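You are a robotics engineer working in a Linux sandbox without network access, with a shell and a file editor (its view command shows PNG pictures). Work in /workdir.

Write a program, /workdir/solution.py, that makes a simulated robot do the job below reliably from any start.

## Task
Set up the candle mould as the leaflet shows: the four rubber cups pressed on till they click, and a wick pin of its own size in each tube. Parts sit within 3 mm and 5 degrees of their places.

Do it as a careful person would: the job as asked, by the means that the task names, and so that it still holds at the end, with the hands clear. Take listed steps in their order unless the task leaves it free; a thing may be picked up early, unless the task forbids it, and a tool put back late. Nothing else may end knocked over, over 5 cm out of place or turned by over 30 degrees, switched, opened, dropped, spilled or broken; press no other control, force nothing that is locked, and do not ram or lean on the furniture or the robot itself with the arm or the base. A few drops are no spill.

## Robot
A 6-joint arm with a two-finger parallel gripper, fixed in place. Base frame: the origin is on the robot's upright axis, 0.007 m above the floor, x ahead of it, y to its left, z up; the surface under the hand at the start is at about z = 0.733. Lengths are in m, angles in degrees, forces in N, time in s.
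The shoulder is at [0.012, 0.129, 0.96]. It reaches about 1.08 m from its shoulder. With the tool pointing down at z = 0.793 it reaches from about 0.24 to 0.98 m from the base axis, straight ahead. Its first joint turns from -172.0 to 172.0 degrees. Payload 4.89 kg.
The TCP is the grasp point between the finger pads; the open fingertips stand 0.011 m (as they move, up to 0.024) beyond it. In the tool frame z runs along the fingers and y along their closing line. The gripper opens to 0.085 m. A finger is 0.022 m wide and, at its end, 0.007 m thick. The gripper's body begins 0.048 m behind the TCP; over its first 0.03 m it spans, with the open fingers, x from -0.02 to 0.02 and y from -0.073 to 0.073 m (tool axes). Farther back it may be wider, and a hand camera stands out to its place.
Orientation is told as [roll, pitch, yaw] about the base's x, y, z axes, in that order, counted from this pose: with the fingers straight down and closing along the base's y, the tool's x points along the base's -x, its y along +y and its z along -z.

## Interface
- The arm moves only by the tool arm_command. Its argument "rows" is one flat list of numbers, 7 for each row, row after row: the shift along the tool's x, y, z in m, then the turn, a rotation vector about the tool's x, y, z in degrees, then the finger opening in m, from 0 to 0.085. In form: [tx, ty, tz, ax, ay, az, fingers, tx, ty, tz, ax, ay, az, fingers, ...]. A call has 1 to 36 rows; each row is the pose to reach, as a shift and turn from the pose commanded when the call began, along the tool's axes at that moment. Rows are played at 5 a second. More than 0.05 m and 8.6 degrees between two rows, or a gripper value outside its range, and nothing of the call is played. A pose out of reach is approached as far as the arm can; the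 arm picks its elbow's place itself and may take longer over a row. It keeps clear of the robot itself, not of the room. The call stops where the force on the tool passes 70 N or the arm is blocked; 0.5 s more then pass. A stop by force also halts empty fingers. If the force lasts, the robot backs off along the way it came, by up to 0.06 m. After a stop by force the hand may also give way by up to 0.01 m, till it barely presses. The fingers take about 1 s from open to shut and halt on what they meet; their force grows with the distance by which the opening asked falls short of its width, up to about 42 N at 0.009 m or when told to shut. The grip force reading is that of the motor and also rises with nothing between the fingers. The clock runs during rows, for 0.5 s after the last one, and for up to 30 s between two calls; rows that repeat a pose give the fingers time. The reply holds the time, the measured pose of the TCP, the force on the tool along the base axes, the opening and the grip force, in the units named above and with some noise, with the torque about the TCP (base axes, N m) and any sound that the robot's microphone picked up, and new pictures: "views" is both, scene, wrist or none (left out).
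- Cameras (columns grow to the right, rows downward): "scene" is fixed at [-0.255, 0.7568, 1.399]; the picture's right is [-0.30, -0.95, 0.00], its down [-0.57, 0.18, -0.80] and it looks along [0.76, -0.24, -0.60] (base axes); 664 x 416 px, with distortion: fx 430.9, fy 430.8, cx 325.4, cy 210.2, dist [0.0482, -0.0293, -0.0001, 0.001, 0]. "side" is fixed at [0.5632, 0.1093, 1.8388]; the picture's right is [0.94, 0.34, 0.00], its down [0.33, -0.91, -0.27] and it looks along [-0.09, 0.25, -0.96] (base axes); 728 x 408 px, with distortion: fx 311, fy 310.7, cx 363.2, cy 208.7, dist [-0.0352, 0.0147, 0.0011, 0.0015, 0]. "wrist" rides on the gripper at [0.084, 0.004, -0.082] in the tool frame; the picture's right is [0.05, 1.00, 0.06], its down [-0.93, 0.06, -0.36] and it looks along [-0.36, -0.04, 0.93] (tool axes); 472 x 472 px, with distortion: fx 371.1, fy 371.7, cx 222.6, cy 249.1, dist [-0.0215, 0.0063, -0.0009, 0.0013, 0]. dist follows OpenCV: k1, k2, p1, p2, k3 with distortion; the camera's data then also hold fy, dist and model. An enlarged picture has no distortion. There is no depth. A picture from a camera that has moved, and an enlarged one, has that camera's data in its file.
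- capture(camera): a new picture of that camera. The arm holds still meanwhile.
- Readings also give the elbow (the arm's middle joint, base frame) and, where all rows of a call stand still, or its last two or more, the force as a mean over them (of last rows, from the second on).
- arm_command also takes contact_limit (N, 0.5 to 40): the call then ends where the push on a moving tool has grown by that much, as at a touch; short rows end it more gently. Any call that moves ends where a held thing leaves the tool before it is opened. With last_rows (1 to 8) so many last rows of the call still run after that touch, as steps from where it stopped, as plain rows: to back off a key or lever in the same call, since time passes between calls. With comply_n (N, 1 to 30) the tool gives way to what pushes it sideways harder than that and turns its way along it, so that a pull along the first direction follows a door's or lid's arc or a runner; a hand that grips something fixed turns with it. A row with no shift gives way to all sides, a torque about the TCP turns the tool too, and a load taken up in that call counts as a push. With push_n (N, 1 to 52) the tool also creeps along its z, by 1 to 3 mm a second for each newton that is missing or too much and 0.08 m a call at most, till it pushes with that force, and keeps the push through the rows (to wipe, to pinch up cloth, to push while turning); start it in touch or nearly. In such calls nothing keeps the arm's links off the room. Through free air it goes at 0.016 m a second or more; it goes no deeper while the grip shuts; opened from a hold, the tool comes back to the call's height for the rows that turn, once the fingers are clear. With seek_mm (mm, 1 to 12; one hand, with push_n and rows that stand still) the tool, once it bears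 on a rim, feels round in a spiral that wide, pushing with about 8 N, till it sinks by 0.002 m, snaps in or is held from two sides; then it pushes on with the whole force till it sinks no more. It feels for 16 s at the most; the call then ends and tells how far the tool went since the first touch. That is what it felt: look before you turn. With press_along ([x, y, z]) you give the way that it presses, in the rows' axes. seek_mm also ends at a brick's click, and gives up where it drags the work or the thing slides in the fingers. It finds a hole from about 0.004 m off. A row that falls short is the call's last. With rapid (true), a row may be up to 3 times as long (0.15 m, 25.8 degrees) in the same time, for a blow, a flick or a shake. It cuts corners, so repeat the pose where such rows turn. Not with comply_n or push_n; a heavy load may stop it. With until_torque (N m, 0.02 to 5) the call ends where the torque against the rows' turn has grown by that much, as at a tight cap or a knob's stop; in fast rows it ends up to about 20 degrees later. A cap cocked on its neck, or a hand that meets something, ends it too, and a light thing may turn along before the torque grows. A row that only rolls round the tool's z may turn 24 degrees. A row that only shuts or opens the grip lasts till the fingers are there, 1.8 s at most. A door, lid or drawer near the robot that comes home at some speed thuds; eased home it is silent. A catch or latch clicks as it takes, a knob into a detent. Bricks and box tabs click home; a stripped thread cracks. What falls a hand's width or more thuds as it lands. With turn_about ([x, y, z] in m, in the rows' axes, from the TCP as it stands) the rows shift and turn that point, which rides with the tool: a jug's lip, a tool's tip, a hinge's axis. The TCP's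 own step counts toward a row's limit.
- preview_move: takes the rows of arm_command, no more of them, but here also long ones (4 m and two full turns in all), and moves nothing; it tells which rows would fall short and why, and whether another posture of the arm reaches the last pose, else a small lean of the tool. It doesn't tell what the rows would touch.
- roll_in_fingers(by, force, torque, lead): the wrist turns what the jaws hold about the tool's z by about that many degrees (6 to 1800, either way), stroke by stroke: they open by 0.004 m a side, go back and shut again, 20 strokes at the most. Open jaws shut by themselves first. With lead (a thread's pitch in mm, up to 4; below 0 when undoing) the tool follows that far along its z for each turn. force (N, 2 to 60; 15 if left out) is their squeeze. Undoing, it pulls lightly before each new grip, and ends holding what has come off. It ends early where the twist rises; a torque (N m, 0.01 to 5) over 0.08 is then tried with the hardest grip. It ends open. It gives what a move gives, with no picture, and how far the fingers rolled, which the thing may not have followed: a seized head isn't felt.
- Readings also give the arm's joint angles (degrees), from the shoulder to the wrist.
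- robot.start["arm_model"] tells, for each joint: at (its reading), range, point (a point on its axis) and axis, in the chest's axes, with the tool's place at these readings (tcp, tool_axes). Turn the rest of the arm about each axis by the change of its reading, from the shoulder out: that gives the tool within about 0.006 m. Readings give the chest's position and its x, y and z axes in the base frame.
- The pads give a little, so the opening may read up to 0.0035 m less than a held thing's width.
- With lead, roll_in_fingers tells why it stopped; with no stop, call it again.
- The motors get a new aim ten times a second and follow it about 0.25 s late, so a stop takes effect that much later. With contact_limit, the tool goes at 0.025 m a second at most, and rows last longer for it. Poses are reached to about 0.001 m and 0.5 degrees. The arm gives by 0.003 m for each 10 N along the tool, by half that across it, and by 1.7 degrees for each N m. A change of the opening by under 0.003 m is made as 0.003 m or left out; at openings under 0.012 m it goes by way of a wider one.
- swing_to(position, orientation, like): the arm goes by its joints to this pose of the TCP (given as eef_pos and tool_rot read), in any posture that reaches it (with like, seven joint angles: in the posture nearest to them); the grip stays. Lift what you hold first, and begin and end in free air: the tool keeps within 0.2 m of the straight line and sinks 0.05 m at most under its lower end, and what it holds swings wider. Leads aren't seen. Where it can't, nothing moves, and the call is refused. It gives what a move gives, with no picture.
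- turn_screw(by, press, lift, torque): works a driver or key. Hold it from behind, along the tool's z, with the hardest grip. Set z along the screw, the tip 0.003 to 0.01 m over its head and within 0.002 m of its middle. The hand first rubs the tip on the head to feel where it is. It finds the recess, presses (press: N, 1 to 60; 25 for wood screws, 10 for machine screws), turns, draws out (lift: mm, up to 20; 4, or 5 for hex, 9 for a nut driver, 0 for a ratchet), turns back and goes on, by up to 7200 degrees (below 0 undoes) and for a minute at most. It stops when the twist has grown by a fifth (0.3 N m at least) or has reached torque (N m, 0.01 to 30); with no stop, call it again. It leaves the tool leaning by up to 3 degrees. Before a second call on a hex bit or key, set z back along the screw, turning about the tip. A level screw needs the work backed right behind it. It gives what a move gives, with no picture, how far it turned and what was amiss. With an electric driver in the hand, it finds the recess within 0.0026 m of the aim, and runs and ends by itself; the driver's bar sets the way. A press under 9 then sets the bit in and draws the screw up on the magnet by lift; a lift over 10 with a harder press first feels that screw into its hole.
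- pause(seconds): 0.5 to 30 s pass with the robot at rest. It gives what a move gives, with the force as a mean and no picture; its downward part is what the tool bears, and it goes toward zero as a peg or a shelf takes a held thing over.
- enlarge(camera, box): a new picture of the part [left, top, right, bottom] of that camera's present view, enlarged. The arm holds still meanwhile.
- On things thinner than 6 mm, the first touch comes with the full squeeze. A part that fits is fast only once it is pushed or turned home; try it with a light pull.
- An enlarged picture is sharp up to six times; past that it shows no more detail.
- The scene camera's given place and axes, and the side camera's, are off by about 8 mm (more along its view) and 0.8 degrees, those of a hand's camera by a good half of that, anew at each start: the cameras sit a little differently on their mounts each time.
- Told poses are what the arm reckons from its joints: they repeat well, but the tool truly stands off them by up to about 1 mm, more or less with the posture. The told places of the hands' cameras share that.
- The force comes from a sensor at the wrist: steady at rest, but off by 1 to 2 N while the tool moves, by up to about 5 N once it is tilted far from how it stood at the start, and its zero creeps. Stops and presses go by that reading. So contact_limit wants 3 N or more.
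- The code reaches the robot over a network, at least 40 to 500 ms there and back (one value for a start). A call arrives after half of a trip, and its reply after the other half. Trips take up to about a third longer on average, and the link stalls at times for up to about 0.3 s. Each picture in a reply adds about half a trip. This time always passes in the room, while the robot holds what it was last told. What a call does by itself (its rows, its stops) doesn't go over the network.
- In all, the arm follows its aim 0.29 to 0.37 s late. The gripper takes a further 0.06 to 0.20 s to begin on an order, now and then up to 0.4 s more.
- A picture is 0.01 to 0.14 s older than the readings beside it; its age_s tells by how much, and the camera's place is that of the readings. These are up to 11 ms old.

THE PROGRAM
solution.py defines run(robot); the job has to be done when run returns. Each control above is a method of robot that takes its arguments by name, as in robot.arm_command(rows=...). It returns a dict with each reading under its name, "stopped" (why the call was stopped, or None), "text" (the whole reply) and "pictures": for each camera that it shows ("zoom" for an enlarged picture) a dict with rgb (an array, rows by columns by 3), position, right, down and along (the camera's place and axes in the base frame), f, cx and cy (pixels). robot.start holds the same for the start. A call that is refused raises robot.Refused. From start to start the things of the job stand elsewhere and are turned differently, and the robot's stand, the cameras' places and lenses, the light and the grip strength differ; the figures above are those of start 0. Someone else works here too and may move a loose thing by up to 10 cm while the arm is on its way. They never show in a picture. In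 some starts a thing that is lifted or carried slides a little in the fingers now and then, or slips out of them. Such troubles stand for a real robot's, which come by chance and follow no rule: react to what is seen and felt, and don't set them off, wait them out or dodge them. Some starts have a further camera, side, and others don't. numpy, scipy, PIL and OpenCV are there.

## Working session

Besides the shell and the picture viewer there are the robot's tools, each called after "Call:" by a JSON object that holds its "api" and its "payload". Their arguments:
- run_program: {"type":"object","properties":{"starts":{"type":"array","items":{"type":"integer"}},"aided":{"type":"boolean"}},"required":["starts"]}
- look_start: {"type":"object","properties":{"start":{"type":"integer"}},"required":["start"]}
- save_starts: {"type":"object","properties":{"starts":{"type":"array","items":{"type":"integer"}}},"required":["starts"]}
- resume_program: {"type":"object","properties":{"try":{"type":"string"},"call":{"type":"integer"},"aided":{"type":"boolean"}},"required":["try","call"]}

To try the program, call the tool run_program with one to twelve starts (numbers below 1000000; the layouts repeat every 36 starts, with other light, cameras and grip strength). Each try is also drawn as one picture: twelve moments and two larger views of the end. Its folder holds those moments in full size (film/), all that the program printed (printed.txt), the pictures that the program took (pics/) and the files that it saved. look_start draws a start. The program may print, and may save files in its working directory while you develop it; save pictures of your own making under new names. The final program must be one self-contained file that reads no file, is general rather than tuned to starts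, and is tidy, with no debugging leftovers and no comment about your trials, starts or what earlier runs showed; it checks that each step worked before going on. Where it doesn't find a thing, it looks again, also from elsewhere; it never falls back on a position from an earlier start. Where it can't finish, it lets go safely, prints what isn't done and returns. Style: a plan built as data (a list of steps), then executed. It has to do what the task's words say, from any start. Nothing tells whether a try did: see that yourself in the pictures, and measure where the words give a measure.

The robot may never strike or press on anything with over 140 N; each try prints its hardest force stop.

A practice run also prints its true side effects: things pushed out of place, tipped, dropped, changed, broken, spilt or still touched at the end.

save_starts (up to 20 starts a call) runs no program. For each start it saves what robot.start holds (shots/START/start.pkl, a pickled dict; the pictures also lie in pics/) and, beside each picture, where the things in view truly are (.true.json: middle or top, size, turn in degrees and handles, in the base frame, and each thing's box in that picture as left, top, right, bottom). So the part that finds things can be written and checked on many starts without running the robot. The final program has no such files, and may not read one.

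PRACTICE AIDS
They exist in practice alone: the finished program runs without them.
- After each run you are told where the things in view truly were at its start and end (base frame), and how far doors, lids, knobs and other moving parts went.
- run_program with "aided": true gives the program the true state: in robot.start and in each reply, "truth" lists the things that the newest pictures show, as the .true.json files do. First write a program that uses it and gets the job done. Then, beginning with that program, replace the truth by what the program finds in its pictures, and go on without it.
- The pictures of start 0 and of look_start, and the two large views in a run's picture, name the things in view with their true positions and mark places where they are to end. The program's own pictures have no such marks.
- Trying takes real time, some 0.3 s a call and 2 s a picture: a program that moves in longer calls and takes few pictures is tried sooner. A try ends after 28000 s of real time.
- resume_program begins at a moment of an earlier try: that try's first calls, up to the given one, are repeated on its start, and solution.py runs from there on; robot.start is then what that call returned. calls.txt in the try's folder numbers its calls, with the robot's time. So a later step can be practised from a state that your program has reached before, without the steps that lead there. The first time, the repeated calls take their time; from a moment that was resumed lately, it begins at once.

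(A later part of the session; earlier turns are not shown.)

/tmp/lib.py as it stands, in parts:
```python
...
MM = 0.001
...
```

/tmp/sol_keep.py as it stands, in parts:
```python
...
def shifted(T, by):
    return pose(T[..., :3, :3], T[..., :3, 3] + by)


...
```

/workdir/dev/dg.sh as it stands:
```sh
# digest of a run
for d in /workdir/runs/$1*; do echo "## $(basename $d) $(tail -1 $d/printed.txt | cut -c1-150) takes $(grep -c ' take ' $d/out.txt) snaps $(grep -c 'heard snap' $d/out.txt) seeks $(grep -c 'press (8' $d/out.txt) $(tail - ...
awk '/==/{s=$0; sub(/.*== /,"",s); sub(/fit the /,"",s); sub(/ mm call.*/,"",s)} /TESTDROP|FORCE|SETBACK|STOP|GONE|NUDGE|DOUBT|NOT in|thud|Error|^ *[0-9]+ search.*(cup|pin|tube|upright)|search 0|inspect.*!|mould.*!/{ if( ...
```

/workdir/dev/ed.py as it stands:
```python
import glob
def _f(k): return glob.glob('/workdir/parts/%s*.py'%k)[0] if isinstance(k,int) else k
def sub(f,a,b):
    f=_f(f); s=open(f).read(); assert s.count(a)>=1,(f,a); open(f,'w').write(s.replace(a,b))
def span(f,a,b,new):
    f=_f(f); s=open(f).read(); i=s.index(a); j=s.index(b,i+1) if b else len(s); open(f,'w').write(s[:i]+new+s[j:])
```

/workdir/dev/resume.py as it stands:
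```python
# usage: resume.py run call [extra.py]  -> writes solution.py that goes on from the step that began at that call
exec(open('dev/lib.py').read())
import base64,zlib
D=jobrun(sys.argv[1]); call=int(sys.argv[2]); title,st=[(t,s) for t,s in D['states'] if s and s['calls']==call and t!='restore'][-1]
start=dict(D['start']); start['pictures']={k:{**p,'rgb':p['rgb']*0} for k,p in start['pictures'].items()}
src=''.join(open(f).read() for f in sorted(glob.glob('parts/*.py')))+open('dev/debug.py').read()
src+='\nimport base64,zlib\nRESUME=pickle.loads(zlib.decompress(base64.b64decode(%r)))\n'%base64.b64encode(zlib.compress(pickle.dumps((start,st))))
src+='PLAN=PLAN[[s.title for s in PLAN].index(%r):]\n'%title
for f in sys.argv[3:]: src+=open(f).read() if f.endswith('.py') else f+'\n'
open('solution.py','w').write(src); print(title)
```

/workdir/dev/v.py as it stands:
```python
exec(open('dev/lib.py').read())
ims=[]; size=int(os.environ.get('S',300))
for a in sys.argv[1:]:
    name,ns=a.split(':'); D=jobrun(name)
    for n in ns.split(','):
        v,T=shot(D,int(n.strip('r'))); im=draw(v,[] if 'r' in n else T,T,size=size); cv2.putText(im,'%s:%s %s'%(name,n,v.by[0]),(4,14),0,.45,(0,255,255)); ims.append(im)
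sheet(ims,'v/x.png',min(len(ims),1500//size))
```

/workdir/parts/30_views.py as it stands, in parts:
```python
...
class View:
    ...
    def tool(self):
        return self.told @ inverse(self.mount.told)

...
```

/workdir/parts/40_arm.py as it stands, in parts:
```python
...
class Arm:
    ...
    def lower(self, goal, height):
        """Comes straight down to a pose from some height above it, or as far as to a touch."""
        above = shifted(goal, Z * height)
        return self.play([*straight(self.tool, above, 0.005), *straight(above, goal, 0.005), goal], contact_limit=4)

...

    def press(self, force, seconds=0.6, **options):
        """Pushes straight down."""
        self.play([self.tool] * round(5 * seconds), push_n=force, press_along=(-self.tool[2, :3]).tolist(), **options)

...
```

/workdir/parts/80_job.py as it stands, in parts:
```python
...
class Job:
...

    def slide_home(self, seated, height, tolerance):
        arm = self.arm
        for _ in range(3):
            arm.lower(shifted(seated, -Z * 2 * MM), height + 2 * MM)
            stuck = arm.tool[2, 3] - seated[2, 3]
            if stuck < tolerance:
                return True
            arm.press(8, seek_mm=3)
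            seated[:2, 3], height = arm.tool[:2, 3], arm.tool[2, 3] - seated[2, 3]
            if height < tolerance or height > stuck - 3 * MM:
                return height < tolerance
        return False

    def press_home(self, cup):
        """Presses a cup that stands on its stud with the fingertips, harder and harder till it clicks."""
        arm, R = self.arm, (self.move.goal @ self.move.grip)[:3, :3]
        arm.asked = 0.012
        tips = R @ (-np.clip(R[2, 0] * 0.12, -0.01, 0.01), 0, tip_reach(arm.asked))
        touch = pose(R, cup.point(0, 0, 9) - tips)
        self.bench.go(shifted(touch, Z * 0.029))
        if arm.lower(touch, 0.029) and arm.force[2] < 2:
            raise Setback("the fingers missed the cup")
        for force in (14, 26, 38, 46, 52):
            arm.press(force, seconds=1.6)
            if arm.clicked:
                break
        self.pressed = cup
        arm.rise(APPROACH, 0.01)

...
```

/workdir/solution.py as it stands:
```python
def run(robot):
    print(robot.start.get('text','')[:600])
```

```bash
cd /workdir && for f in runs/0[23]*/out.txt; do awk '/==/{s=$0; sub(/.*== fit the /,"",s); sub(/ at.*/,"",s)} /lower short/{l=$4} /press \(8/{print s, l, $0}' $f; done | cut -c1-130 | sort | head -70; cat > /tmp/e.py <<'E'
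exec(open('dev/ed.py').read())
span(80,'    def slide_home','    def press_home','''    def slide_home(self, seated, height, tolerance):
        """Lowers the held part. Where it sticks, it is pushed lightly, and if that doesn't help, felt in."""
        arm = self.arm
        for _ in range(3):
            arm.lower(shifted(seated, -Z * 2 * MM), height + 2 * MM)
            stuck = height = arm.tool[2, 3] - seated[2, 3]
            for feeling in ({}, {"seek_mm": 3}):
                if height > max(tolerance, stuck - 3 * MM):
                    arm.press(8, **feeling)
                    seated[:2, 3], height = arm.tool[:2, 3], arm.tool[2, 3] - seated[2, 3]
            if not tolerance < height < stuck - 3 * MM:
                break
        return height <= tolerance

''')
E
python /tmp/e.py; python dev/resume.py 037_start104 305 "PLAN=PLAN[:4]"
```

```text
cup 12.1  423   press (8,) [1.9 2.8 -4.9] [-1.0, 0.3, 2.3] it sank and bears again, or is held from two sides
rail 11.3  608   press (8,) [-2.3 -0.2 0.4] [0.2, -1.1, 0.7] it sank and bears again, or is held from two sides
rail 15.3  594   press (8,) [0.1 0.8 -12.6] [-0.9, 0.2, 1.9] it sank and bears again, or is held from two sides
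rail 19.4  599   press (8,) [4.4 5.3 -8.2] [-3.4, -3.2, 0.7] it sank and bears again, or is held from two sides
rail 21.8  641   press (8,) [1 1.8 -17.9] [-1.0, -4.2, 8.4] None
rail 9.6  714   press (8,) [-1.6 -1.6 0] [1.9, 0.4, 7.0] None
slim pin 10.8 1816   press (8,) [0.8 -2.4 -7] [-2.1, 0.1, -1.0] it sank and bears again, or is held from two sides
slim pin 4.5 1015   press (8,) [-1 -2 -1.3] [2.3, 1.4, 7.0] None
slim pin 4.6  934   press (8,) [1.4 -1.6 -1.2] [0.2, 3.6, 8.3] None
slim pin 4.6 1375   press (8,) [0.6 -1.9 -1.7] [-1.1, 2.9, 6.2] None
slim pin 4.7 1062   press (8,) [-1.9 -1 -2.1] [2.5, -0.7, 7.5] None
slim pin 4.8 1174   press (8,) [0 -2.2 -1.9] [0.4, 1.6, 6.7] None
slim pin 9.1 1217   press (8,) [-1.6 0.5 -1.1] [1.7, -1.5, 9.1] None
slim pin 9.9 1235   press (8,) [2.9 0.3 -7.3] [-0.6, 0.5, 2.0] it sank and bears again, or is held from two sides
slim tube 32.1  969   press (8,) [-1.5 2.1 -31.7] [1.6, -3.0, 7.9] None
slim tube 32.3  812   press (8,) [1.4 -1.6 -32.8] [-0.8, 2.2, 7.9] None
slim tube 32.5  725   press (8,) [0.9 -2.5 -32.8] [0.2, 4.6, 10.2] None
slim tube 33.0  789   press (8,) [1.1 -0.7 -31.6] [-0.8, 0.7, 1.8] it sank and bears again, or is held from two sides
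slim tube 33.1  904   press (8,) [-0.8 -2.4 -31.8] [-0.8, 1.7, 7.0] None
slim tube 33.5  910   press (8,) [-1.8 1.3 -32.6] [-0.2, -1.3, 10.8] None
slim tube 33.6  759   press (8,) [0.6 -1.9 -32] [-0.9, 6.2, 7.6] None
slim tube 33.8  830   press (8,) [1.6 0 -32.6] [-2.6, 3.9, 6.2] None
slim tube 34.1  870   press (8,) [0.7 -0.5 -32.6] [3.2, -1.0, 0.1] it sank and bears again, or is held from two sides
slim tube 34.3  703   press (8,) [-1.2 -0.9 -33.2] [-0.6, 2.5, -0.4] it sank and bears again, or is held from two sides
slim tube 34.3  927   press (8,) [-1.8 -2.5 -32.2] [-0.6, 4.8, 7.0] None
slim tube 35.2  853   press (8,) [0.5 0.2 -33.2] [1.3, 0.1, 0.3] it sank and bears again, or is held from two sides
slim tube 35.3  734   press (8,) [-0.8 0.5 -32.5] [-0.9, 2.1, 3.1] it sank and bears again, or is held from two sides
slim tube 35.6  741   press (8,) [-0.4 -2.2 -33.1] [1.6, 0.3, 3.7] None
slim tube 36.1  771   press (8,) [1.2 -1.8 -33.8] [3.2, 7.9, 11.1] None
stout pin 11.0 1359   press (8,) [-1.8 2 -1.3] [-1.3, 0.2, 6.3] None
stout pin 11.5 1445   press (8,) [-3.5 2.4 -0.9] [-0.8, 0.7, 7.3] None
stout pin 11.9 1270   press (8,) [-1.8 2.3 -1.2] [-0.3, 0.8, 5.6] None
stout pin 13.0  940   press (8,) [-1.4 2 -2.9] [5.8, -1.2, 7.1] None
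stout pin 14.6 1227   press (8,) [-1.8 -0.1 -2] [-0.6, -0.4, 4.8] None
stout pin 14.7 1251   press (8,) [0.6 1.3 -3] [-1.8, 0.7, 6.8] None
stout pin 14.8  968   press (8,) [-0.5 -2.1 0] [3.4, 2.3, 6.6] None
stout pin 15.1 1340   press (8,) [-1.2 3.4 -4.1] [-1.5, 0.6, 7.2] None
stout pin 15.9 1427   press (8,) [0.1 -2.7 -4.4] [-0.6, 1.9, 7.0] None
stout pin 16.3 1202   press (8,) [-1.2 1.7 -2.1] [-0.9, -0.6, 7.4] None
stout pin 18.9 1000   press (8,) [-0.7 -2 -0.2] [3.6, 2.7, 8.1] None
stout pin 19.3  921   press (8,) [0.6 0.3 -6] [3.3, 0.5, 6.9] None
stout pin 35.0  981   press (8,) [2 -1.2 -16.3] [1.9, 1.2, 0.9] it sank and bears again, or is held from two sides
stout pin 4.8 1601   press (8,) [-0.6 -1.8 -0.6] [0.4, 4.4, 7.6] None
stout pin 9.3 1582   press (8,) [-0.4 2 -4.4] [-2.7, 2.2, 4.6] None
stout tube 31.9  662   press (8,) [0.7 -1.4 -31.4] [-0.5, 0.4, 0.4] it sank and bears again, or is held from two sides
stout tube 32.5  612   press (8,) [-0.3 -0.5 -31.7] [-0.5, 0.5, 1.0] it sank and bears again, or is held from two sides
stout tube 32.9  678   press (8,) [0 -2 -32.6] [1.3, 1.5, 5.6] None
stout tube 33.2  705   press (8,) [0.8 -0.7 -31.5] [-0.1, -0.5, 1.6] it sank and bears again, or is held from two sides
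stout tube 33.5  654   press (8,) [1.9 -0.4 -31.8] [-3.8, 0.8, 9.1] None
stout tube 33.7  572   press (8,) [0.9 0.9 -33.5] [-3.2, -1.4, 7.0] None
stout tube 33.7  647   press (8,) [1.2 1 -34.3] [-4.9, 1.7, 9.2] None
stout tube 33.7  732   press (8,) [0 0.4 -33.7] [-0.6, 0.1, 1.4] it sank and bears again, or is held from two sides
stout tube 33.8  666   press (8,) [-0.4 0.2 -32.6] [-0.5, -0.7, 0.7] it sank and bears again, or is held from two sides
stout tube 33.9  640   press (8,) [1.2 -1.2 -33.5] [-2.6, 2.1, 9.1] None
stout tube 34.0  673   press (8,) [0.7 1.7 -33.6] [-3.1, 0.5, 7.5] None
stout tube 34.1  892   press (8,) [1.3 0.9 -33.8] [-4.0, -2.9, 7.0] None
stout tube 34.6  593   press (8,) [0.5 -1 -32.3] [0.7, -0.1, 0.8] it sank and bears again, or is held from two sides
stout tube 34.6 1083   press (8,) [-0.1 1.9 -33.8] [-1.5, -2.3, 8.6] None
stout tube 34.7  682   press (8,) [0.9 0 -34.7] [-2.1, 2.0, 7.6] None
stout tube 34.8  653   press (8,) [0.7 0.3 -33.4] [2.1, 0.0, 2.7] it sank and bears again, or is held from two sides
stout tube 34.8  960   press (8,) [1.3 -2.1 -34.8] [0.7, 2.5, 7.7] None
stout tube 34.9  506   press (8,) [1.8 -0.7 -33.5] [-2.7, 2.7, 6.9] None
stout tube 34.9  680   press (8,) [-0.1 -0.2 -33.6] [0.2, -0.6, 0.5] it sank and bears again, or is held from two sides
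stout tube 35.2  854   press (8,) [1.2 -0.3 -33.3] [0.1, 0.4, 0.4] it sank and bears again, or is held from two sides
stout tube 35.2 1013   press (8,) [1.3 -1.4 -34.6] [1.7, 3.4, 6.4] None
stout tube 35.4  703   press (8,) [-0.7 -2.2 -35.1] [1.5, 3.5, 6.9] None
stout tube 35.5  750   press (8,) [2.1 -1.2 -35.2] [-2.1, 4.2, 7.3] None
stout tube 35.6  622   press (8,) [0.9 -0.9 -34.6] [0.7, 0.3, 0.8] it sank and bears again, or is held from two sides
stout tube 36.3  629   press (8,) [0.9 -0.9 -33.7] [-0.9, 0.1, 0.8] it sank and bears again, or is held from two sides
upright 12.0  780   press (8,) [-0.1 1.8 -1.4] [0.9, -6.2, 11.1] None
fit the stout tube at -29 mm
```

Call:
{"api": "resume_program", "payload": {"try": "037_start104", "call": 305}}

```text
start 104: the program ran to its end; ended at 871 s after 114 calls; force stops 0; side effects: none; picture: runs/039_start104/film.png
truly, at the start (base frame, m): candle mould base middle [0.484, 0.525, 0.756], turned -128.0 degrees; oak upright middle [0.136, 0.78, 0.799], turned 140.0 degrees; oak upright middle [0.236, 0.697, 0.799], turned 140.0 degrees; holed rail middle [0.233, 0.794, 0.761], turned -40.0 degrees; slim pewter tube middle [0.495, 0.391, 0.752], turned 4.0 degrees; slim wick pin middle [0.536, 0.295, 0.755], turned -76.0 degrees; stout pewter tube middle [0.727, 0.343, 0.8], turned 126.0 degrees; stout wick pin middle [0.832, 0.327, 0.752], turned -84.0 degrees; stout pewter tube middle [0.639, 0.203, 0.793], turned -29.0 degrees; stout wick pin middle [0.719, 0.164, 0.752], turned 88.0 degrees; slim pewter tube middle [0.559, 0.252, 0.752], turned -46.0 degrees; slim wick pin middle [0.601, 0.385, 0.762], turned -119.0 degrees; rubber cup middle [0.091, 0.816, 0.756], turned -144.0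 degrees; rubber cup middle [0.15, 0.679, 0.756], turned 135.0 degrees; rubber cup middle [0.254, 0.564, 0.748], turned 23.0 degrees; rubber cup middle [0.288, 0.616, 0.748], turned -73.0 degrees
truly, at the end (base frame, m): candle mould base middle [0.484, 0.525, 0.756], turned -128.0 degrees; oak upright middle [0.415, 0.435, 0.803], turned -38.0 degrees; oak upright middle [0.554, 0.614, 0.803], turned 142.0 degrees; holed rail middle [0.484, 0.524, 0.841], turned -128.0 degrees; slim pewter tube middle [0.53, 0.584, 0.813], turned -112.0 degrees; slim wick pin middle [0.536, 0.295, 0.755], turned -76.0 degrees; stout pewter tube middle [0.501, 0.546, 0.813], turned 76.0 degrees; stout wick pin middle [0.832, 0.327, 0.752], turned -84.0 degrees; stout pewter tube middle [0.468, 0.503, 0.813], turned 144.0 degrees; stout wick pin middle [0.719, 0.164, 0.752], turned 88.0 degrees; slim pewter tube middle [0.437, 0.465, 0.813], turned 175.0 degrees; slim wick pin middle [0.601, 0.385, 0.762], turned -119.0 degrees; rubber cup middle [0.439, 0.465, 0.759], turned -62.0 degrees; rubber cup middle [0.53, 0.584, 0.759], turned 169.0 degrees; rubber cup middle [0.468, 0.503, 0.759], turned -168.0 degrees; rubber cup middle [0.501, 0.546, 0.759], turned -51.0 degrees
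The candle mould is set up.
```

```bash
cd /workdir && grep -E "==|touch|press|place" runs/039_start104/out.txt | cut -c1-140; grep -l "stout pin" /dev/null; for f in runs/0[23]*/out.txt; do awk -v f=$f '/==/{s=$0; sub(/.*== fit the /,"",s); sub(/ at.*/,"",s)} /lower short/{l=$4} /press \(8/{if(s!~/tube/) print f, s, l, $0}' $f; done | cut -c6-130
```

```text
   0 == restore call 0
 615 == fit the stout tube at -29 mm call 0
 651   lower short 32.9 touch
 652   press (8,) [0.3 -0.1 -11] [0.9, 0.1, -1.5] None
 655   lower short 2.0 touch
 668   in_place stout tube -29 [-0.9 -0.3 0.6][0 0 0]  
 668 == fit the stout tube at +29 mm call 25
 704   lower short 32.7 touch
 705   press (8,) [-0.3 -0.5 -12.3] [-0.3, 0.1, -1.6] None
 720   in_place stout tube 29 [0 -0.4 0.5][0 0 0]  
 720 == fit the slim tube at -81 mm call 50
 762   lower short 1.6 touch
 774   in_place slim tube -81 [-1 1 0.8][0 0 0]  
 774 == fit the slim tube at +81 mm call 73
 813   lower short 1.1 touch
 859   lower short 2.1 touch
 871   in_place slim tube 81 [-0.1 -0.3 0.5][0 0 0]  
021_start62/out.txt upright 20.9  584   press (8,) [-0.5 1.3 -17.7] [1.1, -0.2, 0.5] it sank and bears again, or is held from
021_start62/out.txt stout pin 16.3 1202   press (8,) [-1.2 1.7 -2.1] [-0.9, -0.6, 7.4] None
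021_start62/out.txt stout pin 14.6 1227   press (8,) [-1.8 -0.1 -2] [-0.6, -0.4, 4.8] None
021_start62/out.txt stout pin 14.7 1251   press (8,) [0.6 1.3 -3] [-1.8, 0.7, 6.8] None
021_start62/out.txt stout pin 11.9 1270   press (8,) [-1.8 2.3 -1.2] [-0.3, 0.8, 5.6] None
021_start62/out.txt stout pin 15.1 1340   press (8,) [-1.2 3.4 -4.1] [-1.5, 0.6, 7.2] None
021_start62/out.txt stout pin 11.0 1359   press (8,) [-1.8 2 -1.3] [-1.3, 0.2, 6.3] None
021_start62/out.txt stout pin 15.9 1427   press (8,) [0.1 -2.7 -4.4] [-0.6, 1.9, 7.0] None
021_start62/out.txt stout pin 11.5 1445   press (8,) [-3.5 2.4 -0.9] [-0.8, 0.7, 7.3] None
021_start62/out.txt stout pin 9.3 1582   press (8,) [-0.4 2 -4.4] [-2.7, 2.2, 4.6] None
021_start62/out.txt stout pin 4.8 1601   press (8,) [-0.6 -1.8 -0.6] [0.4, 4.4, 7.6] None
021_start62/out.txt slim pin 10.8 1816   press (8,) [0.8 -2.4 -7] [-2.1, 0.1, -1.0] it sank and bears again, or is held from 
021_start63/out.txt upright 19.7  575   press (8,) [0.3 -1.5 -0.9] [2.7, 1.7, 9.6] None
021_start63/out.txt upright 19.0  599   press (8,) [-0.3 1.1 -1.1] [1.3, -0.9, 9.6] None
021_start63/out.txt upright 20.8  622   press (8,) [0.4 1.5 -3.9] [-3.6, -2.0, 12.0] None
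021_start63/out.txt upright 17.1  641   press (8,) [-4.2 -0.5 -1.9] [0.2, 3.7, 9.6] None
021_start63/out.txt upright 20.8  714   press (8,) [-0.4 -0.8 -4.2] [4.8, -1.2, 11.3] None
021_start63/out.txt upright 16.5  732   press (8,) [-1.3 -0.1 -1.7] [7.7, -2.5, 13.5] None
021_start63/out.txt upright 14.1  756   press (8,) [-0.3 1.4 -1.9] [2.4, -3.5, 12.7] None
021_start63/out.txt upright 12.0  780   press (8,) [-0.1 1.8 -1.4] [0.9, -6.2, 11.1] None
021_start63/out.txt upright 7.5  855   press (8,) [-1.2 0.3 -19] [6.3, 2.7, 8.4] None
021_start65/out.txt upright 19.9  540   press (8,) [0.5 -0.4 -18.4] [-0.1, -0.3, 1.5] it sank and bears again, or is held fro
021_start65/out.txt upright 22.3  661   press (8,) [0.1 -0.7 -18.9] [0.2, 1.5, 2.1] it sank and bears again, or is held from 
023_start68/out.txt upright 19.4  522   press (8,) [-1.3 -1.6 -17.6] [4.6, -4.1, 6.9] None
023_start69/out.txt upright 20.0  419   press (8,) [-0.5 -3.1 -18.6] [0.9, 1.6, 0.2] it sank and bears again, or is held from
024_start70/out.txt upright 20.6  359   press (8,) [1.3 -2.2 -17] [-0.2, 0.2, 0.2] it sank and bears again, or is held from t
024_start72/out.txt upright 18.6  467   press (8,) [-0.3 -0.2 -17.8] [2.5, -2.8, 9.4] None
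024_start72/out.txt upright 21.3  515   press (8,) [-0.6 0.2 -17.7] [-0.6, 0.1, 1.3] it sank and bears again, or is held from
025_start75/out.txt upright 18.7  454   press (8,) [1.1 1.9 -18.7] [-0.3, 5.0, 7.0] None
025_start78/out.txt upright 21.4  394   press (8,) [-2.6 -2.5 -18.1] [-0.6, -0.2, -0.6] it sank and bears again, or is held f
027_start81/out.txt upright 20.0  430   press (8,) [-0.4 -0.1 -17.8] [0.1, -0.2, 0.1] it sank and bears again, or is held fro
027_start81/out.txt slim pin 4.6  934   press (8,) [1.4 -1.6 -1.2] [0.2, 3.6, 8.3] None
027_start82/out.txt upright 19.9  540   press (8,) [0.4 -0.2 -18.3] [-0.5, -0.3, 0.7] it sank and bears again, or is held fro
027_start82/out.txt slim pin 9.1 1217   press (8,) [-1.6 0.5 -1.1] [1.7, -1.5, 9.1] None
027_start82/out.txt slim pin 9.9 1235   press (8,) [2.9 0.3 -7.3] [-0.6, 0.5, 2.0] it sank and bears again, or is held from t
028_start84/out.txt upright 21.5  496   press (8,) [-0.9 -1 -18.6] [2.3, 1.8, 5.2] None
028_start84/out.txt slim pin 4.5 1015   press (8,) [-1 -2 -1.3] [2.3, 1.4, 7.0] None
028_start84/out.txt slim pin 4.7 1062   press (8,) [-1.9 -1 -2.1] [2.5, -0.7, 7.5] None
028_start84/out.txt slim pin 4.8 1174   press (8,) [0 -2.2 -1.9] [0.4, 1.6, 6.7] None
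028_start84/out.txt slim pin 4.6 1375   press (8,) [0.6 -1.9 -1.7] [-1.1, 2.9, 6.2] None
028_start85/out.txt upright 36.7  442   press (8,) [-0.8 -0.9 -2.5] [1.4, 3.4, 7.9] None
028_start85/out.txt upright 33.5  466   press (8,) [-1.6 -0.2 -0.6] [2.9, 1.9, 7.5] None
028_start85/out.txt upright 33.0  489   press (8,) [-0.4 -1.1 -0.8] [2.3, 3.7, 7.7] None
028_start85/out.txt upright 20.7  578   press (8,) [0.4 0.3 -17.8] [0.5, 0.1, 0.1] it sank and bears again, or is held from t
028_start85/out.txt upright 22.1  643   press (8,) [-1.8 -0.1 -19.4] [2.7, -3.7, 6.5] None
028_start86/out.txt upright 21.1  434   press (8,) [-1 -0.8 -18.6] [2.3, 3.6, 7.2] None
030_start87/out.txt upright 20.9  520   press (8,) [-1.8 -1.6 -18.7] [2.8, 2.6, 5.1] None
030_start88/out.txt upright 19.1  589   press (8,) [-3 -1 -17.5] [4.8, 3.6, 6.1] None
030_start88/out.txt upright 20.0  656   press (8,) [-0.3 -0.2 -17.9] [2.0, -3.3, 6.4] None
030_start90/out.txt upright 20.1  508   press (8,) [-0.3 -0.5 -18.4] [1.8, 2.0, 6.4] None
031_start91/out.txt cup 12.1  423   press (8,) [1.9 2.8 -4.9] [-1.0, 0.3, 2.3] it sank and bears again, or is held from two s
031_start91/out.txt rail 9.6  714   press (8,) [-1.6 -1.6 0] [1.9, 0.4, 7.0] None
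031_start92/out.txt upright 22.0  428   press (8,) [0.9 0.7 -19] [-2.9, -3.6, 8.8] None
031_start93/out.txt upright 20.5  472   press (8,) [-0.2 -0.7 -18.4] [-2.8, 0.3, 7.3] None
031_start93/out.txt upright 19.4  535   press (8,) [-0.2 -2.5 -16.3] [-0.2, 1.0, 1.0] it sank and bears again, or is held fro
031_start93/out.txt rail 19.4  599   press (8,) [4.4 5.3 -8.2] [-3.4, -3.2, 0.7] it sank and bears again, or is held from two
031_start93/out.txt rail 11.3  608   press (8,) [-2.3 -0.2 0.4] [0.2, -1.1, 0.7] it sank and bears again, or is held from two
031_start93/out.txt rail 21.8  641   press (8,) [1 1.8 -17.9] [-1.0, -4.2, 8.4] None
032_start95/out.txt upright 17.4  441   press (8,) [-1.5 -2.5 -17.6] [8.2, 4.2, 7.9] None
032_start95/out.txt upright 20.2  511   press (8,) [0.1 -0.8 -3.8] [3.4, -0.3, 8.5] None
032_start95/out.txt upright 16.7  530   press (8,) [-0.3 0.6 -1.7] [3.8, -1.5, 8.6] None
032_start97/out.txt upright 18.5  424   press (8,) [0.1 -0.3 -17.8] [-4.3, -3.4, 6.6] None
032_start97/out.txt upright 19.2  485   press (8,) [-0.1 -2.1 -18.9] [-0.6, -0.2, 7.0] None
033_start130/out.txt stout pin 19.3  921   press (8,) [0.6 0.3 -6] [3.3, 0.5, 6.9] None
033_start130/out.txt stout pin 13.0  940   press (8,) [-1.4 2 -2.9] [5.8, -1.2, 7.1] None
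033_start130/out.txt stout pin 14.8  968   press (8,) [-0.5 -2.1 0] [3.4, 2.3, 6.6] None
033_start130/out.txt stout pin 35.0  981   press (8,) [2 -1.2 -16.3] [1.9, 1.2, 0.9] it sank and bears again, or is held from
033_start130/out.txt stout pin 18.9 1000   press (8,) [-0.7 -2 -0.2] [3.6, 2.7, 8.1] None
033_start99/out.txt upright 20.9  455   press (8,) [-0.9 0 -17.4] [-1.2, 0.1, -0.8] it sank and bears again, or is held from 
037_start103/out.txt rail 15.3  594   press (8,) [0.1 0.8 -12.6] [-0.9, 0.2, 1.9] it sank and bears again, or is held from tw
037_start108/out.txt upright 20.0  653   press (8,) [0.9 -0.4 -18.1] [-4.8, 3.8, 5.5] None
```

```bash
cd /workdir && cat > /tmp/e.py <<'E'
exec(open('dev/ed.py').read())
sub(40,'def press(self, force, seconds=0.6, **options):','def press(self, force, **options):')
sub(40,'[self.tool] * round(5 * seconds)','[self.tool] * 8')
sub(80,'arm.press(force, seconds=1.6)','arm.press(force)')
E
python /tmp/e.py; awk 'length>120' parts/*.py; cat parts/*.py dev/debug.py > solution.py && python -c "import solution"; rm -f runs/*/pics/*
```

```text
(no output)
```

Call:
{"api": "run_program", "payload": {"starts": [105,106,107,112]}}

```text
start 105: the program ran to its end; ended at 1060 s after 571 calls; force stops 0; side effects: none; picture: runs/040_start105/film.png
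truly, at the start (base frame, m): candle mould base middle [0.666, 0.53, 0.754], turned -125.0 degrees; oak upright middle [0.304, 0.753, 0.8], turned 139.0 degrees; oak upright middle [0.409, 0.662, 0.8], turned 139.0 degrees; holed rail middle [0.407, 0.765, 0.76], turned -41.0 degrees; slim pewter tube middle [0.824, 0.315, 0.758], turned 31.0 degrees; slim wick pin middle [0.712, 0.214, 0.753], turned 165.0 degrees; stout pewter tube middle [0.987, 0.292, 0.793], turned 174.0 degrees; stout wick pin middle [0.906, 0.166, 0.778], turned 10.0 degrees; stout pewter tube middle [0.999, 0.15, 0.793], turned 68.0 degrees; stout wick pin middle [0.775, 0.156, 0.75], turned -72.0 degrees; slim pewter tube middle [0.776, 0.353, 0.758], turned 31.0 degrees; slim wick pin middle [0.688, 0.26, 0.747], turned 137.0 degrees; rubber cup middle [0.238, 0.742, 0.754], turned -41.0 degrees; rubber cup middle [0.341, 0.585, 0.754], turned 5.0 degrees; rubber cup middle [0.383, 0.543, 0.754], turned 103.0 degrees; rubber cup middle [0.348, 0.73, 0.754], turned -71.0 degrees
truly, at the end (base frame, m): candle mould base middle [0.666, 0.53, 0.754], turned -125.0 degrees; oak upright middle [0.597, 0.431, 0.804], turned -35.0 degrees; oak upright middle [0.736, 0.629, 0.804], turned -35.0 degrees; holed rail middle [0.667, 0.53, 0.845], turned 55.0 degrees; slim pewter tube middle [0.713, 0.595, 0.815], turned 102.0 degrees; slim wick pin middle [0.713, 0.595, 0.861], turned 72.0 degrees; stout pewter tube middle [0.683, 0.554, 0.815], turned 179.0 degrees; stout wick pin middle [0.651, 0.507, 0.861], turned -106.0 degrees; stout pewter tube middle [0.65, 0.507, 0.815], turned 92.0 degrees; stout wick pin middle [0.683, 0.554, 0.861], turned 81.0 degrees; slim pewter tube middle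 [0.621, 0.465, 0.815], turned -177.0 degrees; slim wick pin middle [0.62, 0.465, 0.861], turned 105.0 degrees; rubber cup middle [0.683, 0.554, 0.758], turned -68.0 degrees; rubber cup middle [0.65, 0.507, 0.758], turned -112.0 degrees; rubber cup middle [0.62, 0.464, 0.758], turned 15.0 degrees; rubber cup middle [0.712, 0.596, 0.758], turned 143.0 degrees
The candle mould is set up.

start 106: the program ran to its end; ended at 1117 s after 587 calls; force stops 0; side effects: none; picture: runs/040_start106/film.png
truly, at the start (base frame, m): candle mould base middle [0.7, 0.381, 0.754], turned 36.0 degrees; oak upright middle [0.406, 0.663, 0.798], turned 130.0 degrees; oak upright middle [0.49, 0.561, 0.798], turned 130.0 degrees; holed rail middle [0.505, 0.659, 0.759], turned -50.0 degrees; slim pewter tube middle [0.847, 0.151, 0.758], turned 37.0 degrees; slim wick pin middle [0.837, 0.281, 0.761], turned -42.0 degrees; stout pewter tube middle [0.856, 0.016, 0.799], turned 131.0 degrees; stout wick pin middle [0.869, -0.061, 0.75], turned 42.0 degrees; stout pewter tube middle [0.989, -0.01, 0.791], turned 116.0 degrees; stout wick pin middle [1.043, 0.047, 0.75], turned -66.0 degrees; slim pewter tube middle [0.718, 0.125, 0.75], turned -144.0 degrees; slim wick pin middle [0.741, 0.061, 0.753], turned -41.0 degrees; rubber cup middle [0.334, 0.787, 0.746], turned -9.0 degrees; rubber cup middle [0.445, 0.599, 0.754], turned -102.0 degrees; rubber cup middle [0.426, 0.491, 0.754], turned 104.0 degrees; rubber cup middle [0.436, 0.542, 0.754], turned 37.0 degrees
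truly, at the end (base frame, m): candle mould base middle [0.7, 0.381, 0.754], turned 36.0 degrees; oak upright middle [0.793, 0.449, 0.802], turned 126.0 degrees; oak upright middle [0.608, 0.313, 0.802], turned 126.0 degrees; holed rail middle [0.7, 0.381, 0.84], turned 36.0 degrees; slim pewter tube middle [0.762, 0.425, 0.812], turned 72.0 degrees; slim wick pin middle [0.761, 0.425, 0.856], turned 12.0 degrees; stout pewter tube middle [0.678, 0.365, 0.812], turned -40.0 degrees; stout wick pin middle [0.723, 0.397, 0.856], turned 13.0 degrees; stout pewter tube middle [0.722, 0.397, 0.812], turned 28.0 degrees; stout wick pin middle [0.678, 0.365, 0.856], turned -46.0 degrees; slim pewter tube middle [0.639, 0.335, 0.812], turned 81.0 degrees; slim wick pin middle [0.639, 0.336, 0.856], turned -111.0 degrees; rubber cup middle [0.762, 0.426, 0.757], turned 121.0 degrees; rubber cup middle [0.722, 0.397, 0.757], turned -95.0 degrees; rubber cup middle [0.639, 0.336, 0.757], turned -162.0 degrees; rubber cup middle [0.678, 0.365, 0.757], turned -129.0 degrees
The candle mould is set up.

start 107: the program ran to its end; ended at 1167 s after 558 calls; force stops 0; side effects: none; picture: runs/040_start107/film.png
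truly, at the start (base frame, m): candle mould base middle [0.757, 0.09, 0.75], turned 16.0 degrees; oak upright middle [0.665, 0.504, 0.797], turned 94.0 degrees; oak upright middle [0.675, 0.366, 0.797], turned -84.0 degrees; holed rail middle [0.747, 0.441, 0.756], turned -86.0 degrees; slim pewter tube middle [0.583, -0.058, 0.747], turned 157.0 degrees; slim wick pin middle [0.603, -0.091, 0.749], turned -36.0 degrees; stout pewter tube middle [0.782, -0.382, 0.79], turned -165.0 degrees; stout wick pin middle [0.702, -0.394, 0.746], turned 79.0 degrees; stout pewter tube middle [0.713, -0.223, 0.798], turned 164.0 degrees; stout wick pin middle [0.712, -0.296, 0.754], turned 176.0 degrees; slim pewter tube middle [0.609, -0.236, 0.747], turned -2.0 degrees; slim wick pin middle [0.786, 0.045, 0.749], turned -15.0 degrees; rubber cup middle [0.537, 0.571, 0.742], turned 37.0 degrees; rubber cup middle [0.627, 0.452, 0.75], turned 91.0 degrees; rubber cup middle [0.605, 0.355, 0.75], turned -120.0 degrees; rubber cup middle [0.576, 0.276, 0.742], turned 45.0 degrees
truly, at the end (base frame, m): candle mould base middle [0.757, 0.09, 0.75], turned 16.0 degrees; oak upright middle [0.873, 0.122, 0.801], turned 106.0 degrees; oak upright middle [0.641, 0.057, 0.801], turned 106.0 degrees; holed rail middle [0.758, 0.09, 0.841], turned 16.0 degrees; slim pewter tube middle [0.681, 0.068, 0.811], turned 56.0 degrees; slim wick pin middle [0.681, 0.068, 0.857], turned -180.0 degrees; stout pewter tube middle [0.73, 0.082, 0.811], turned -161.0 degrees; stout wick pin middle [0.786, 0.099, 0.857], turned -5.0 degrees; stout pewter tube middle [0.786, 0.098, 0.811], turned 80.0 degrees; stout wick pin middle [0.731, 0.082, 0.857], turned -62.0 degrees; slim pewter tube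 middle [0.835, 0.111, 0.811], turned 138.0 degrees; slim wick pin middle [0.835, 0.112, 0.857], turned 54.0 degrees; rubber cup middle [0.729, 0.082, 0.754], turned -145.0 degrees; rubber cup middle [0.834, 0.111, 0.754], turned -83.0 degrees; rubber cup middle [0.68, 0.068, 0.754], turned 97.0 degrees; rubber cup middle [0.785, 0.097, 0.754], turned 162.0 degrees
The candle mould is set up.

start 112: the program ran to its end; ended at 1196 s after 603 calls; force stops 0; side effects: none; picture: runs/040_start112/film.png
truly, at the start (base frame, m): candle mould base middle [0.669, 0.439, 0.752], turned 22.0 degrees; oak upright middle [0.316, 0.731, 0.798], turned 137.0 degrees; oak upright middle [0.418, 0.638, 0.798], turned 137.0 degrees; holed rail middle [0.419, 0.741, 0.758], turned -43.0 degrees; slim pewter tube middle [0.682, 0.227, 0.749], turned 67.0 degrees; slim wick pin middle [0.706, 0.153, 0.751], turned 72.0 degrees; stout pewter tube middle [1.063, 0.32, 0.754], turned 119.0 degrees; stout wick pin middle [0.802, 0.106, 0.748], turned -150.0 degrees; stout pewter tube middle [0.985, 0.147, 0.791], turned 162.0 degrees; stout wick pin middle [0.932, 0.109, 0.757], turned 24.0 degrees; slim pewter tube middle [0.766, 0.319, 0.757], turned 33.0 degrees; slim wick pin middle [0.816, 0.253, 0.759], turned 65.0 degrees; rubber cup middle [0.157, 0.713, 0.744], turned -149.0 degrees; rubber cup middle [0.39, 0.545, 0.752], turned -124.0 degrees; rubber cup middle [0.441, 0.59, 0.752], turned 84.0 degrees; rubber cup middle [0.386, 0.686, 0.752], turned -163.0 degrees
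truly, at the end (base frame, m): candle mould base middle [0.669, 0.439, 0.752], turned 22.0 degrees; oak upright middle [0.781, 0.484, 0.802], turned -68.0 degrees; oak upright middle [0.558, 0.394, 0.802], turned -68.0 degrees; holed rail middle [0.669, 0.439, 0.843], turned 22.0 degrees; slim pewter tube middle [0.596, 0.409, 0.813], turned -92.0 degrees; slim wick pin middle [0.597, 0.409, 0.859], turned 133.0 degrees; stout pewter tube middle [0.696, 0.449, 0.813], turned 58.0 degrees; stout wick pin middle [0.644, 0.428, 0.859], turned -87.0 degrees; stout pewter tube middle [0.644, 0.428, 0.813], turned 105.0 degrees; stout wick pin middle [0.696, 0.45, 0.859], turned 37.0 degrees; slim pewter tube middle [0.743, 0.468, 0.813], turned 154.0 degrees; slim wick pin middle [0.743, 0.467, 0.859], turned 66.0 degrees; rubber cup middle [0.595, 0.409, 0.756], turned -84.0 degrees; rubber cup middle [0.643, 0.428, 0.756], turned -63.0 degrees; rubber cup middle [0.696, 0.45, 0.756], turned -65.0 degrees; rubber cup middle [0.743, 0.469, 0.756], turned -91.0 degrees
The candle mould is set up.
```

```bash
cd /workdir; rm -f runs/*/pics/*; bash dev/dg.sh 040 20
```

```text
## 040_start105 The candle mould is set up. takes 18 snaps 4 seeks 3 1059 END fmax 4.2 cpu 120 mem 581
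  -- slim tube at +81
 702 inspect slim tube[0.825 0.314 0.756]/87 [0.7 -1.1 -2.5] v97:0.35/172! 
 719 search 1/1 7s v99-101 slim tube[0.822 0.314 0.758]/86:0.43
## 040_start106 The candle mould is set up. takes 19 snaps 4 seeks 4 1116 END fmax 2.1 cpu 133 mem 615
  -- cup at +29
 280 inspect cup[0.718 0.401 0.758]/180 [-3.9 3.1 1.3] v37:0.43/74! 
 296 search 1/1 2s v39-41 cup[0.715 0.402 0.76]/25:1.38
 308   NOT in place cup 29 [-2.6 7.3 3.7][-23.9 -9.3 -2.6]  
## 040_start107 The candle mould is set up. takes 19 snaps 4 seeks 6 1165 END fmax 4.3 cpu 132 mem 634
## 040_start112 The candle mould is set up. takes 20 snaps 4 seeks 1 1196 END fmax 4.3 cpu 128 mem 622
  -- stout tube at -29
 585 inspect stout tube[0.643 0.427 0.812]/0 [-0.2 -0.6 0.2] v76:0.34/165! 
 605 search 1/1 7s v78-80 stout tube[0.644 0.427 0.812]/0:0.93
  -- check the finished mould call 588
1188   NOT in place upright -122 [0.7 1 -3][0 0 -0.9]  
```

```bash
cd /workdir && awk '/fit the cup at \+29/,/fit the cup at \+81/' runs/040_start106/out.txt | cut -c1-140; awk '/fit the stout tube at -29/,/fit the stout tube at \+29/' runs/040_start112/out.txt | cut -c1-140;  awk '/check the fin/,/END/' runs/040_start112/out.txt | cut -c1-140; S=375 python dev/v.py "040_start106:35,36,37,38" "040_start112:76,76r,77" "040_start105:97"
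```

```text
 232 == fit the cup at +29 mm call 137
 240 inspect cup[0.445 0.599 0.753]/0 [-0.3 0 -0.5] v32:0.83/85 v33:0.91/87 
 240 take cost 0.2 hold 0 tilt 0>0 open +14 call 141
 250   lower short 0.8 
 255   held [0 0] -0.1 w-5.4/10N v34:0.91/87 v35:0.87/67 
 265   held [-0.3 -0.2] -0.1 w-5.4/11N v36:0.79/67 
 265   mould [0.6 0.3 0] v36:0.59/214 
 268   lower short 6.5 touch
 280   mould [-0.5 -0.2 -0.2] v38:0.82/225 
 280 inspect cup[0.718 0.401 0.758]/180 [-3.9 3.1 1.3] v37:0.43/74! 
 296 search 1/1 2s v39-41 cup[0.715 0.402 0.76]/25:1.38
 308   mould [0 -0.3 0.1] v43:0.85/297 
 308 inspect cup[0.716 0.402 0.761]/26 [0.3 -0.2 0.2] v42:0.91/110 v43:0.91/107 
 308   NOT in place cup 29 [-2.6 7.3 3.7][-23.9 -9.3 -2.6]  
 308 take cost 0.3 hold 0 tilt 16>10 open +14 call 182
 315   lower short 0.5 
 320   held [3.2 -4.3] 6.1 w-0.3/33N v44:0.92/108 v45:0.64/70 
 331   held [0 0] 0.2 w-0.3/33N v46:0.55/70 
 331   mould [0.3 0.3 0] v46:0.65/206 
 336   lower short 11.8 touch
 339   press (8,) [0.4 0.4 0] [-1.4, -0.9, 8.3] None
 346   press (8,) [1.6 4.4 -5] [0.1, -0.2, 1.7] it sank and bears again, or is held from two sides
 357   mould [-0.3 -0.1 -0.1] v48:0.82/222 
 357 inspect cup[0.722 0.398 0.758]/0 [0.4 -0.1 1.4] v47:0.92/81 v48:0.90/108 
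 363   lower short 6.7 touch
 363   heard snap
 365   press (14,) [0 -0.3 -1.4] [-3.0, -2.0, 12.6] None
 375   mould [-0.1 -0.1 -0.2] v50:0.82/229 
 375 inspect cup[0.722 0.397 0.757]/0 [0.5 -0.1 0] v49:0.92/81 v50:0.89/107 
 375   in_place cup 29 [0.4 -0.3 0.2][0 0 0]  
 375 == fit the cup at +81 mm call 211
 534 == fit the stout tube at -29 mm call 290
 543 inspect stout tube[0.985 0.147 0.79]/0 [0.1 1.3 -0.5] v71:0.77/195 v72:0.79/202 
 543 take cost 1.2 hold 0 tilt 20>20 open +14 call 294
 549   lower short -0.2 
 555   held [0.1 0.1] -0.2 w-1.5/16N v73:0.81/195 v74:0.76/147 
 567   held [-0.1 -0.1] -0.1 w-1.5/17N v75:0.77/147 
 567   mould [0.3 0.2 0] v75:0.62/402 
 574   lower short 2.3 touch
 585   mould [-0.8 -0.2 0.3] v77:0.60/909 
 585 inspect stout tube[0.643 0.427 0.812]/0 [-0.2 -0.6 0.2] v76:0.34/165! 
 605 search 1/1 7s v78-80 stout tube[0.644 0.427 0.812]/0:0.93
 620   mould [0.9 -0.1 -0.2] v82:0.71/965 
 620 inspect stout tube[0.644 0.427 0.812]/0 [-0.7 0.6 -0.3] v81:0.83/164 v82:0.82/164 
 620   in_place stout tube -29 [1.6 -0.1 -1.3][0 0 0]  
 620 == fit the stout tube at +29 mm call 335
1178 == check the finished mould call 588
1188   mould [-0.1 0.3 -0.6] v158:0.68/2546 
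1188   NOT in place upright -122 [0.7 1 -3][0 0 -0.9]  
1196   mould [1 0 0.2] v160:0.72/800 
1196 inspect upright[0.558 0.393 0.801]/0 [1.1 -0.2 -1.2] v159:0.64/82 v160:0.65/71 
1196   in_place upright -122 [0.6 0 -2.2][0 0 -0.5]  
1196   in_place upright 122 [0.7 0 -1.5][0 0 -0.5]  
1196   in_place rail 0 [-0.2 0.1 -3.1][0 0 -0.2] v158:0.54/151 
1196   in_place stout tube -29 [0.7 -0.2 -2.7][0 0 0] v158:0.77/463 
1196   in_place stout tube 29 [0.5 0.1 -2.9][0 0 0] v158:0.70/147 
1196   in_place slim tube -81 [0.6 0.5 -2.8][0 0 0] v158:0.69/149 
1196   in_place slim tube 81 [-0.1 -0.6 -2.9][0 0 0] v158:0.73/106 
1196   in_place stout pin -29 [1.3 0.3 -2.8][0 0 0] v158:0.72/102 
1196   in_place stout pin 29 [1.2 0.3 -2.8][0 0 0] v158:0.75/241 
1196   in_place slim pin -81 [1.1 0.3 -2.5][0 0 0] v158:0.81/270 
1196   in_place slim pin 81 [-0.6 -0.9 -2.6][0 0 0] v158:0.75/182 
1196 END fmax 4.3 cpu 128 mem 622
```

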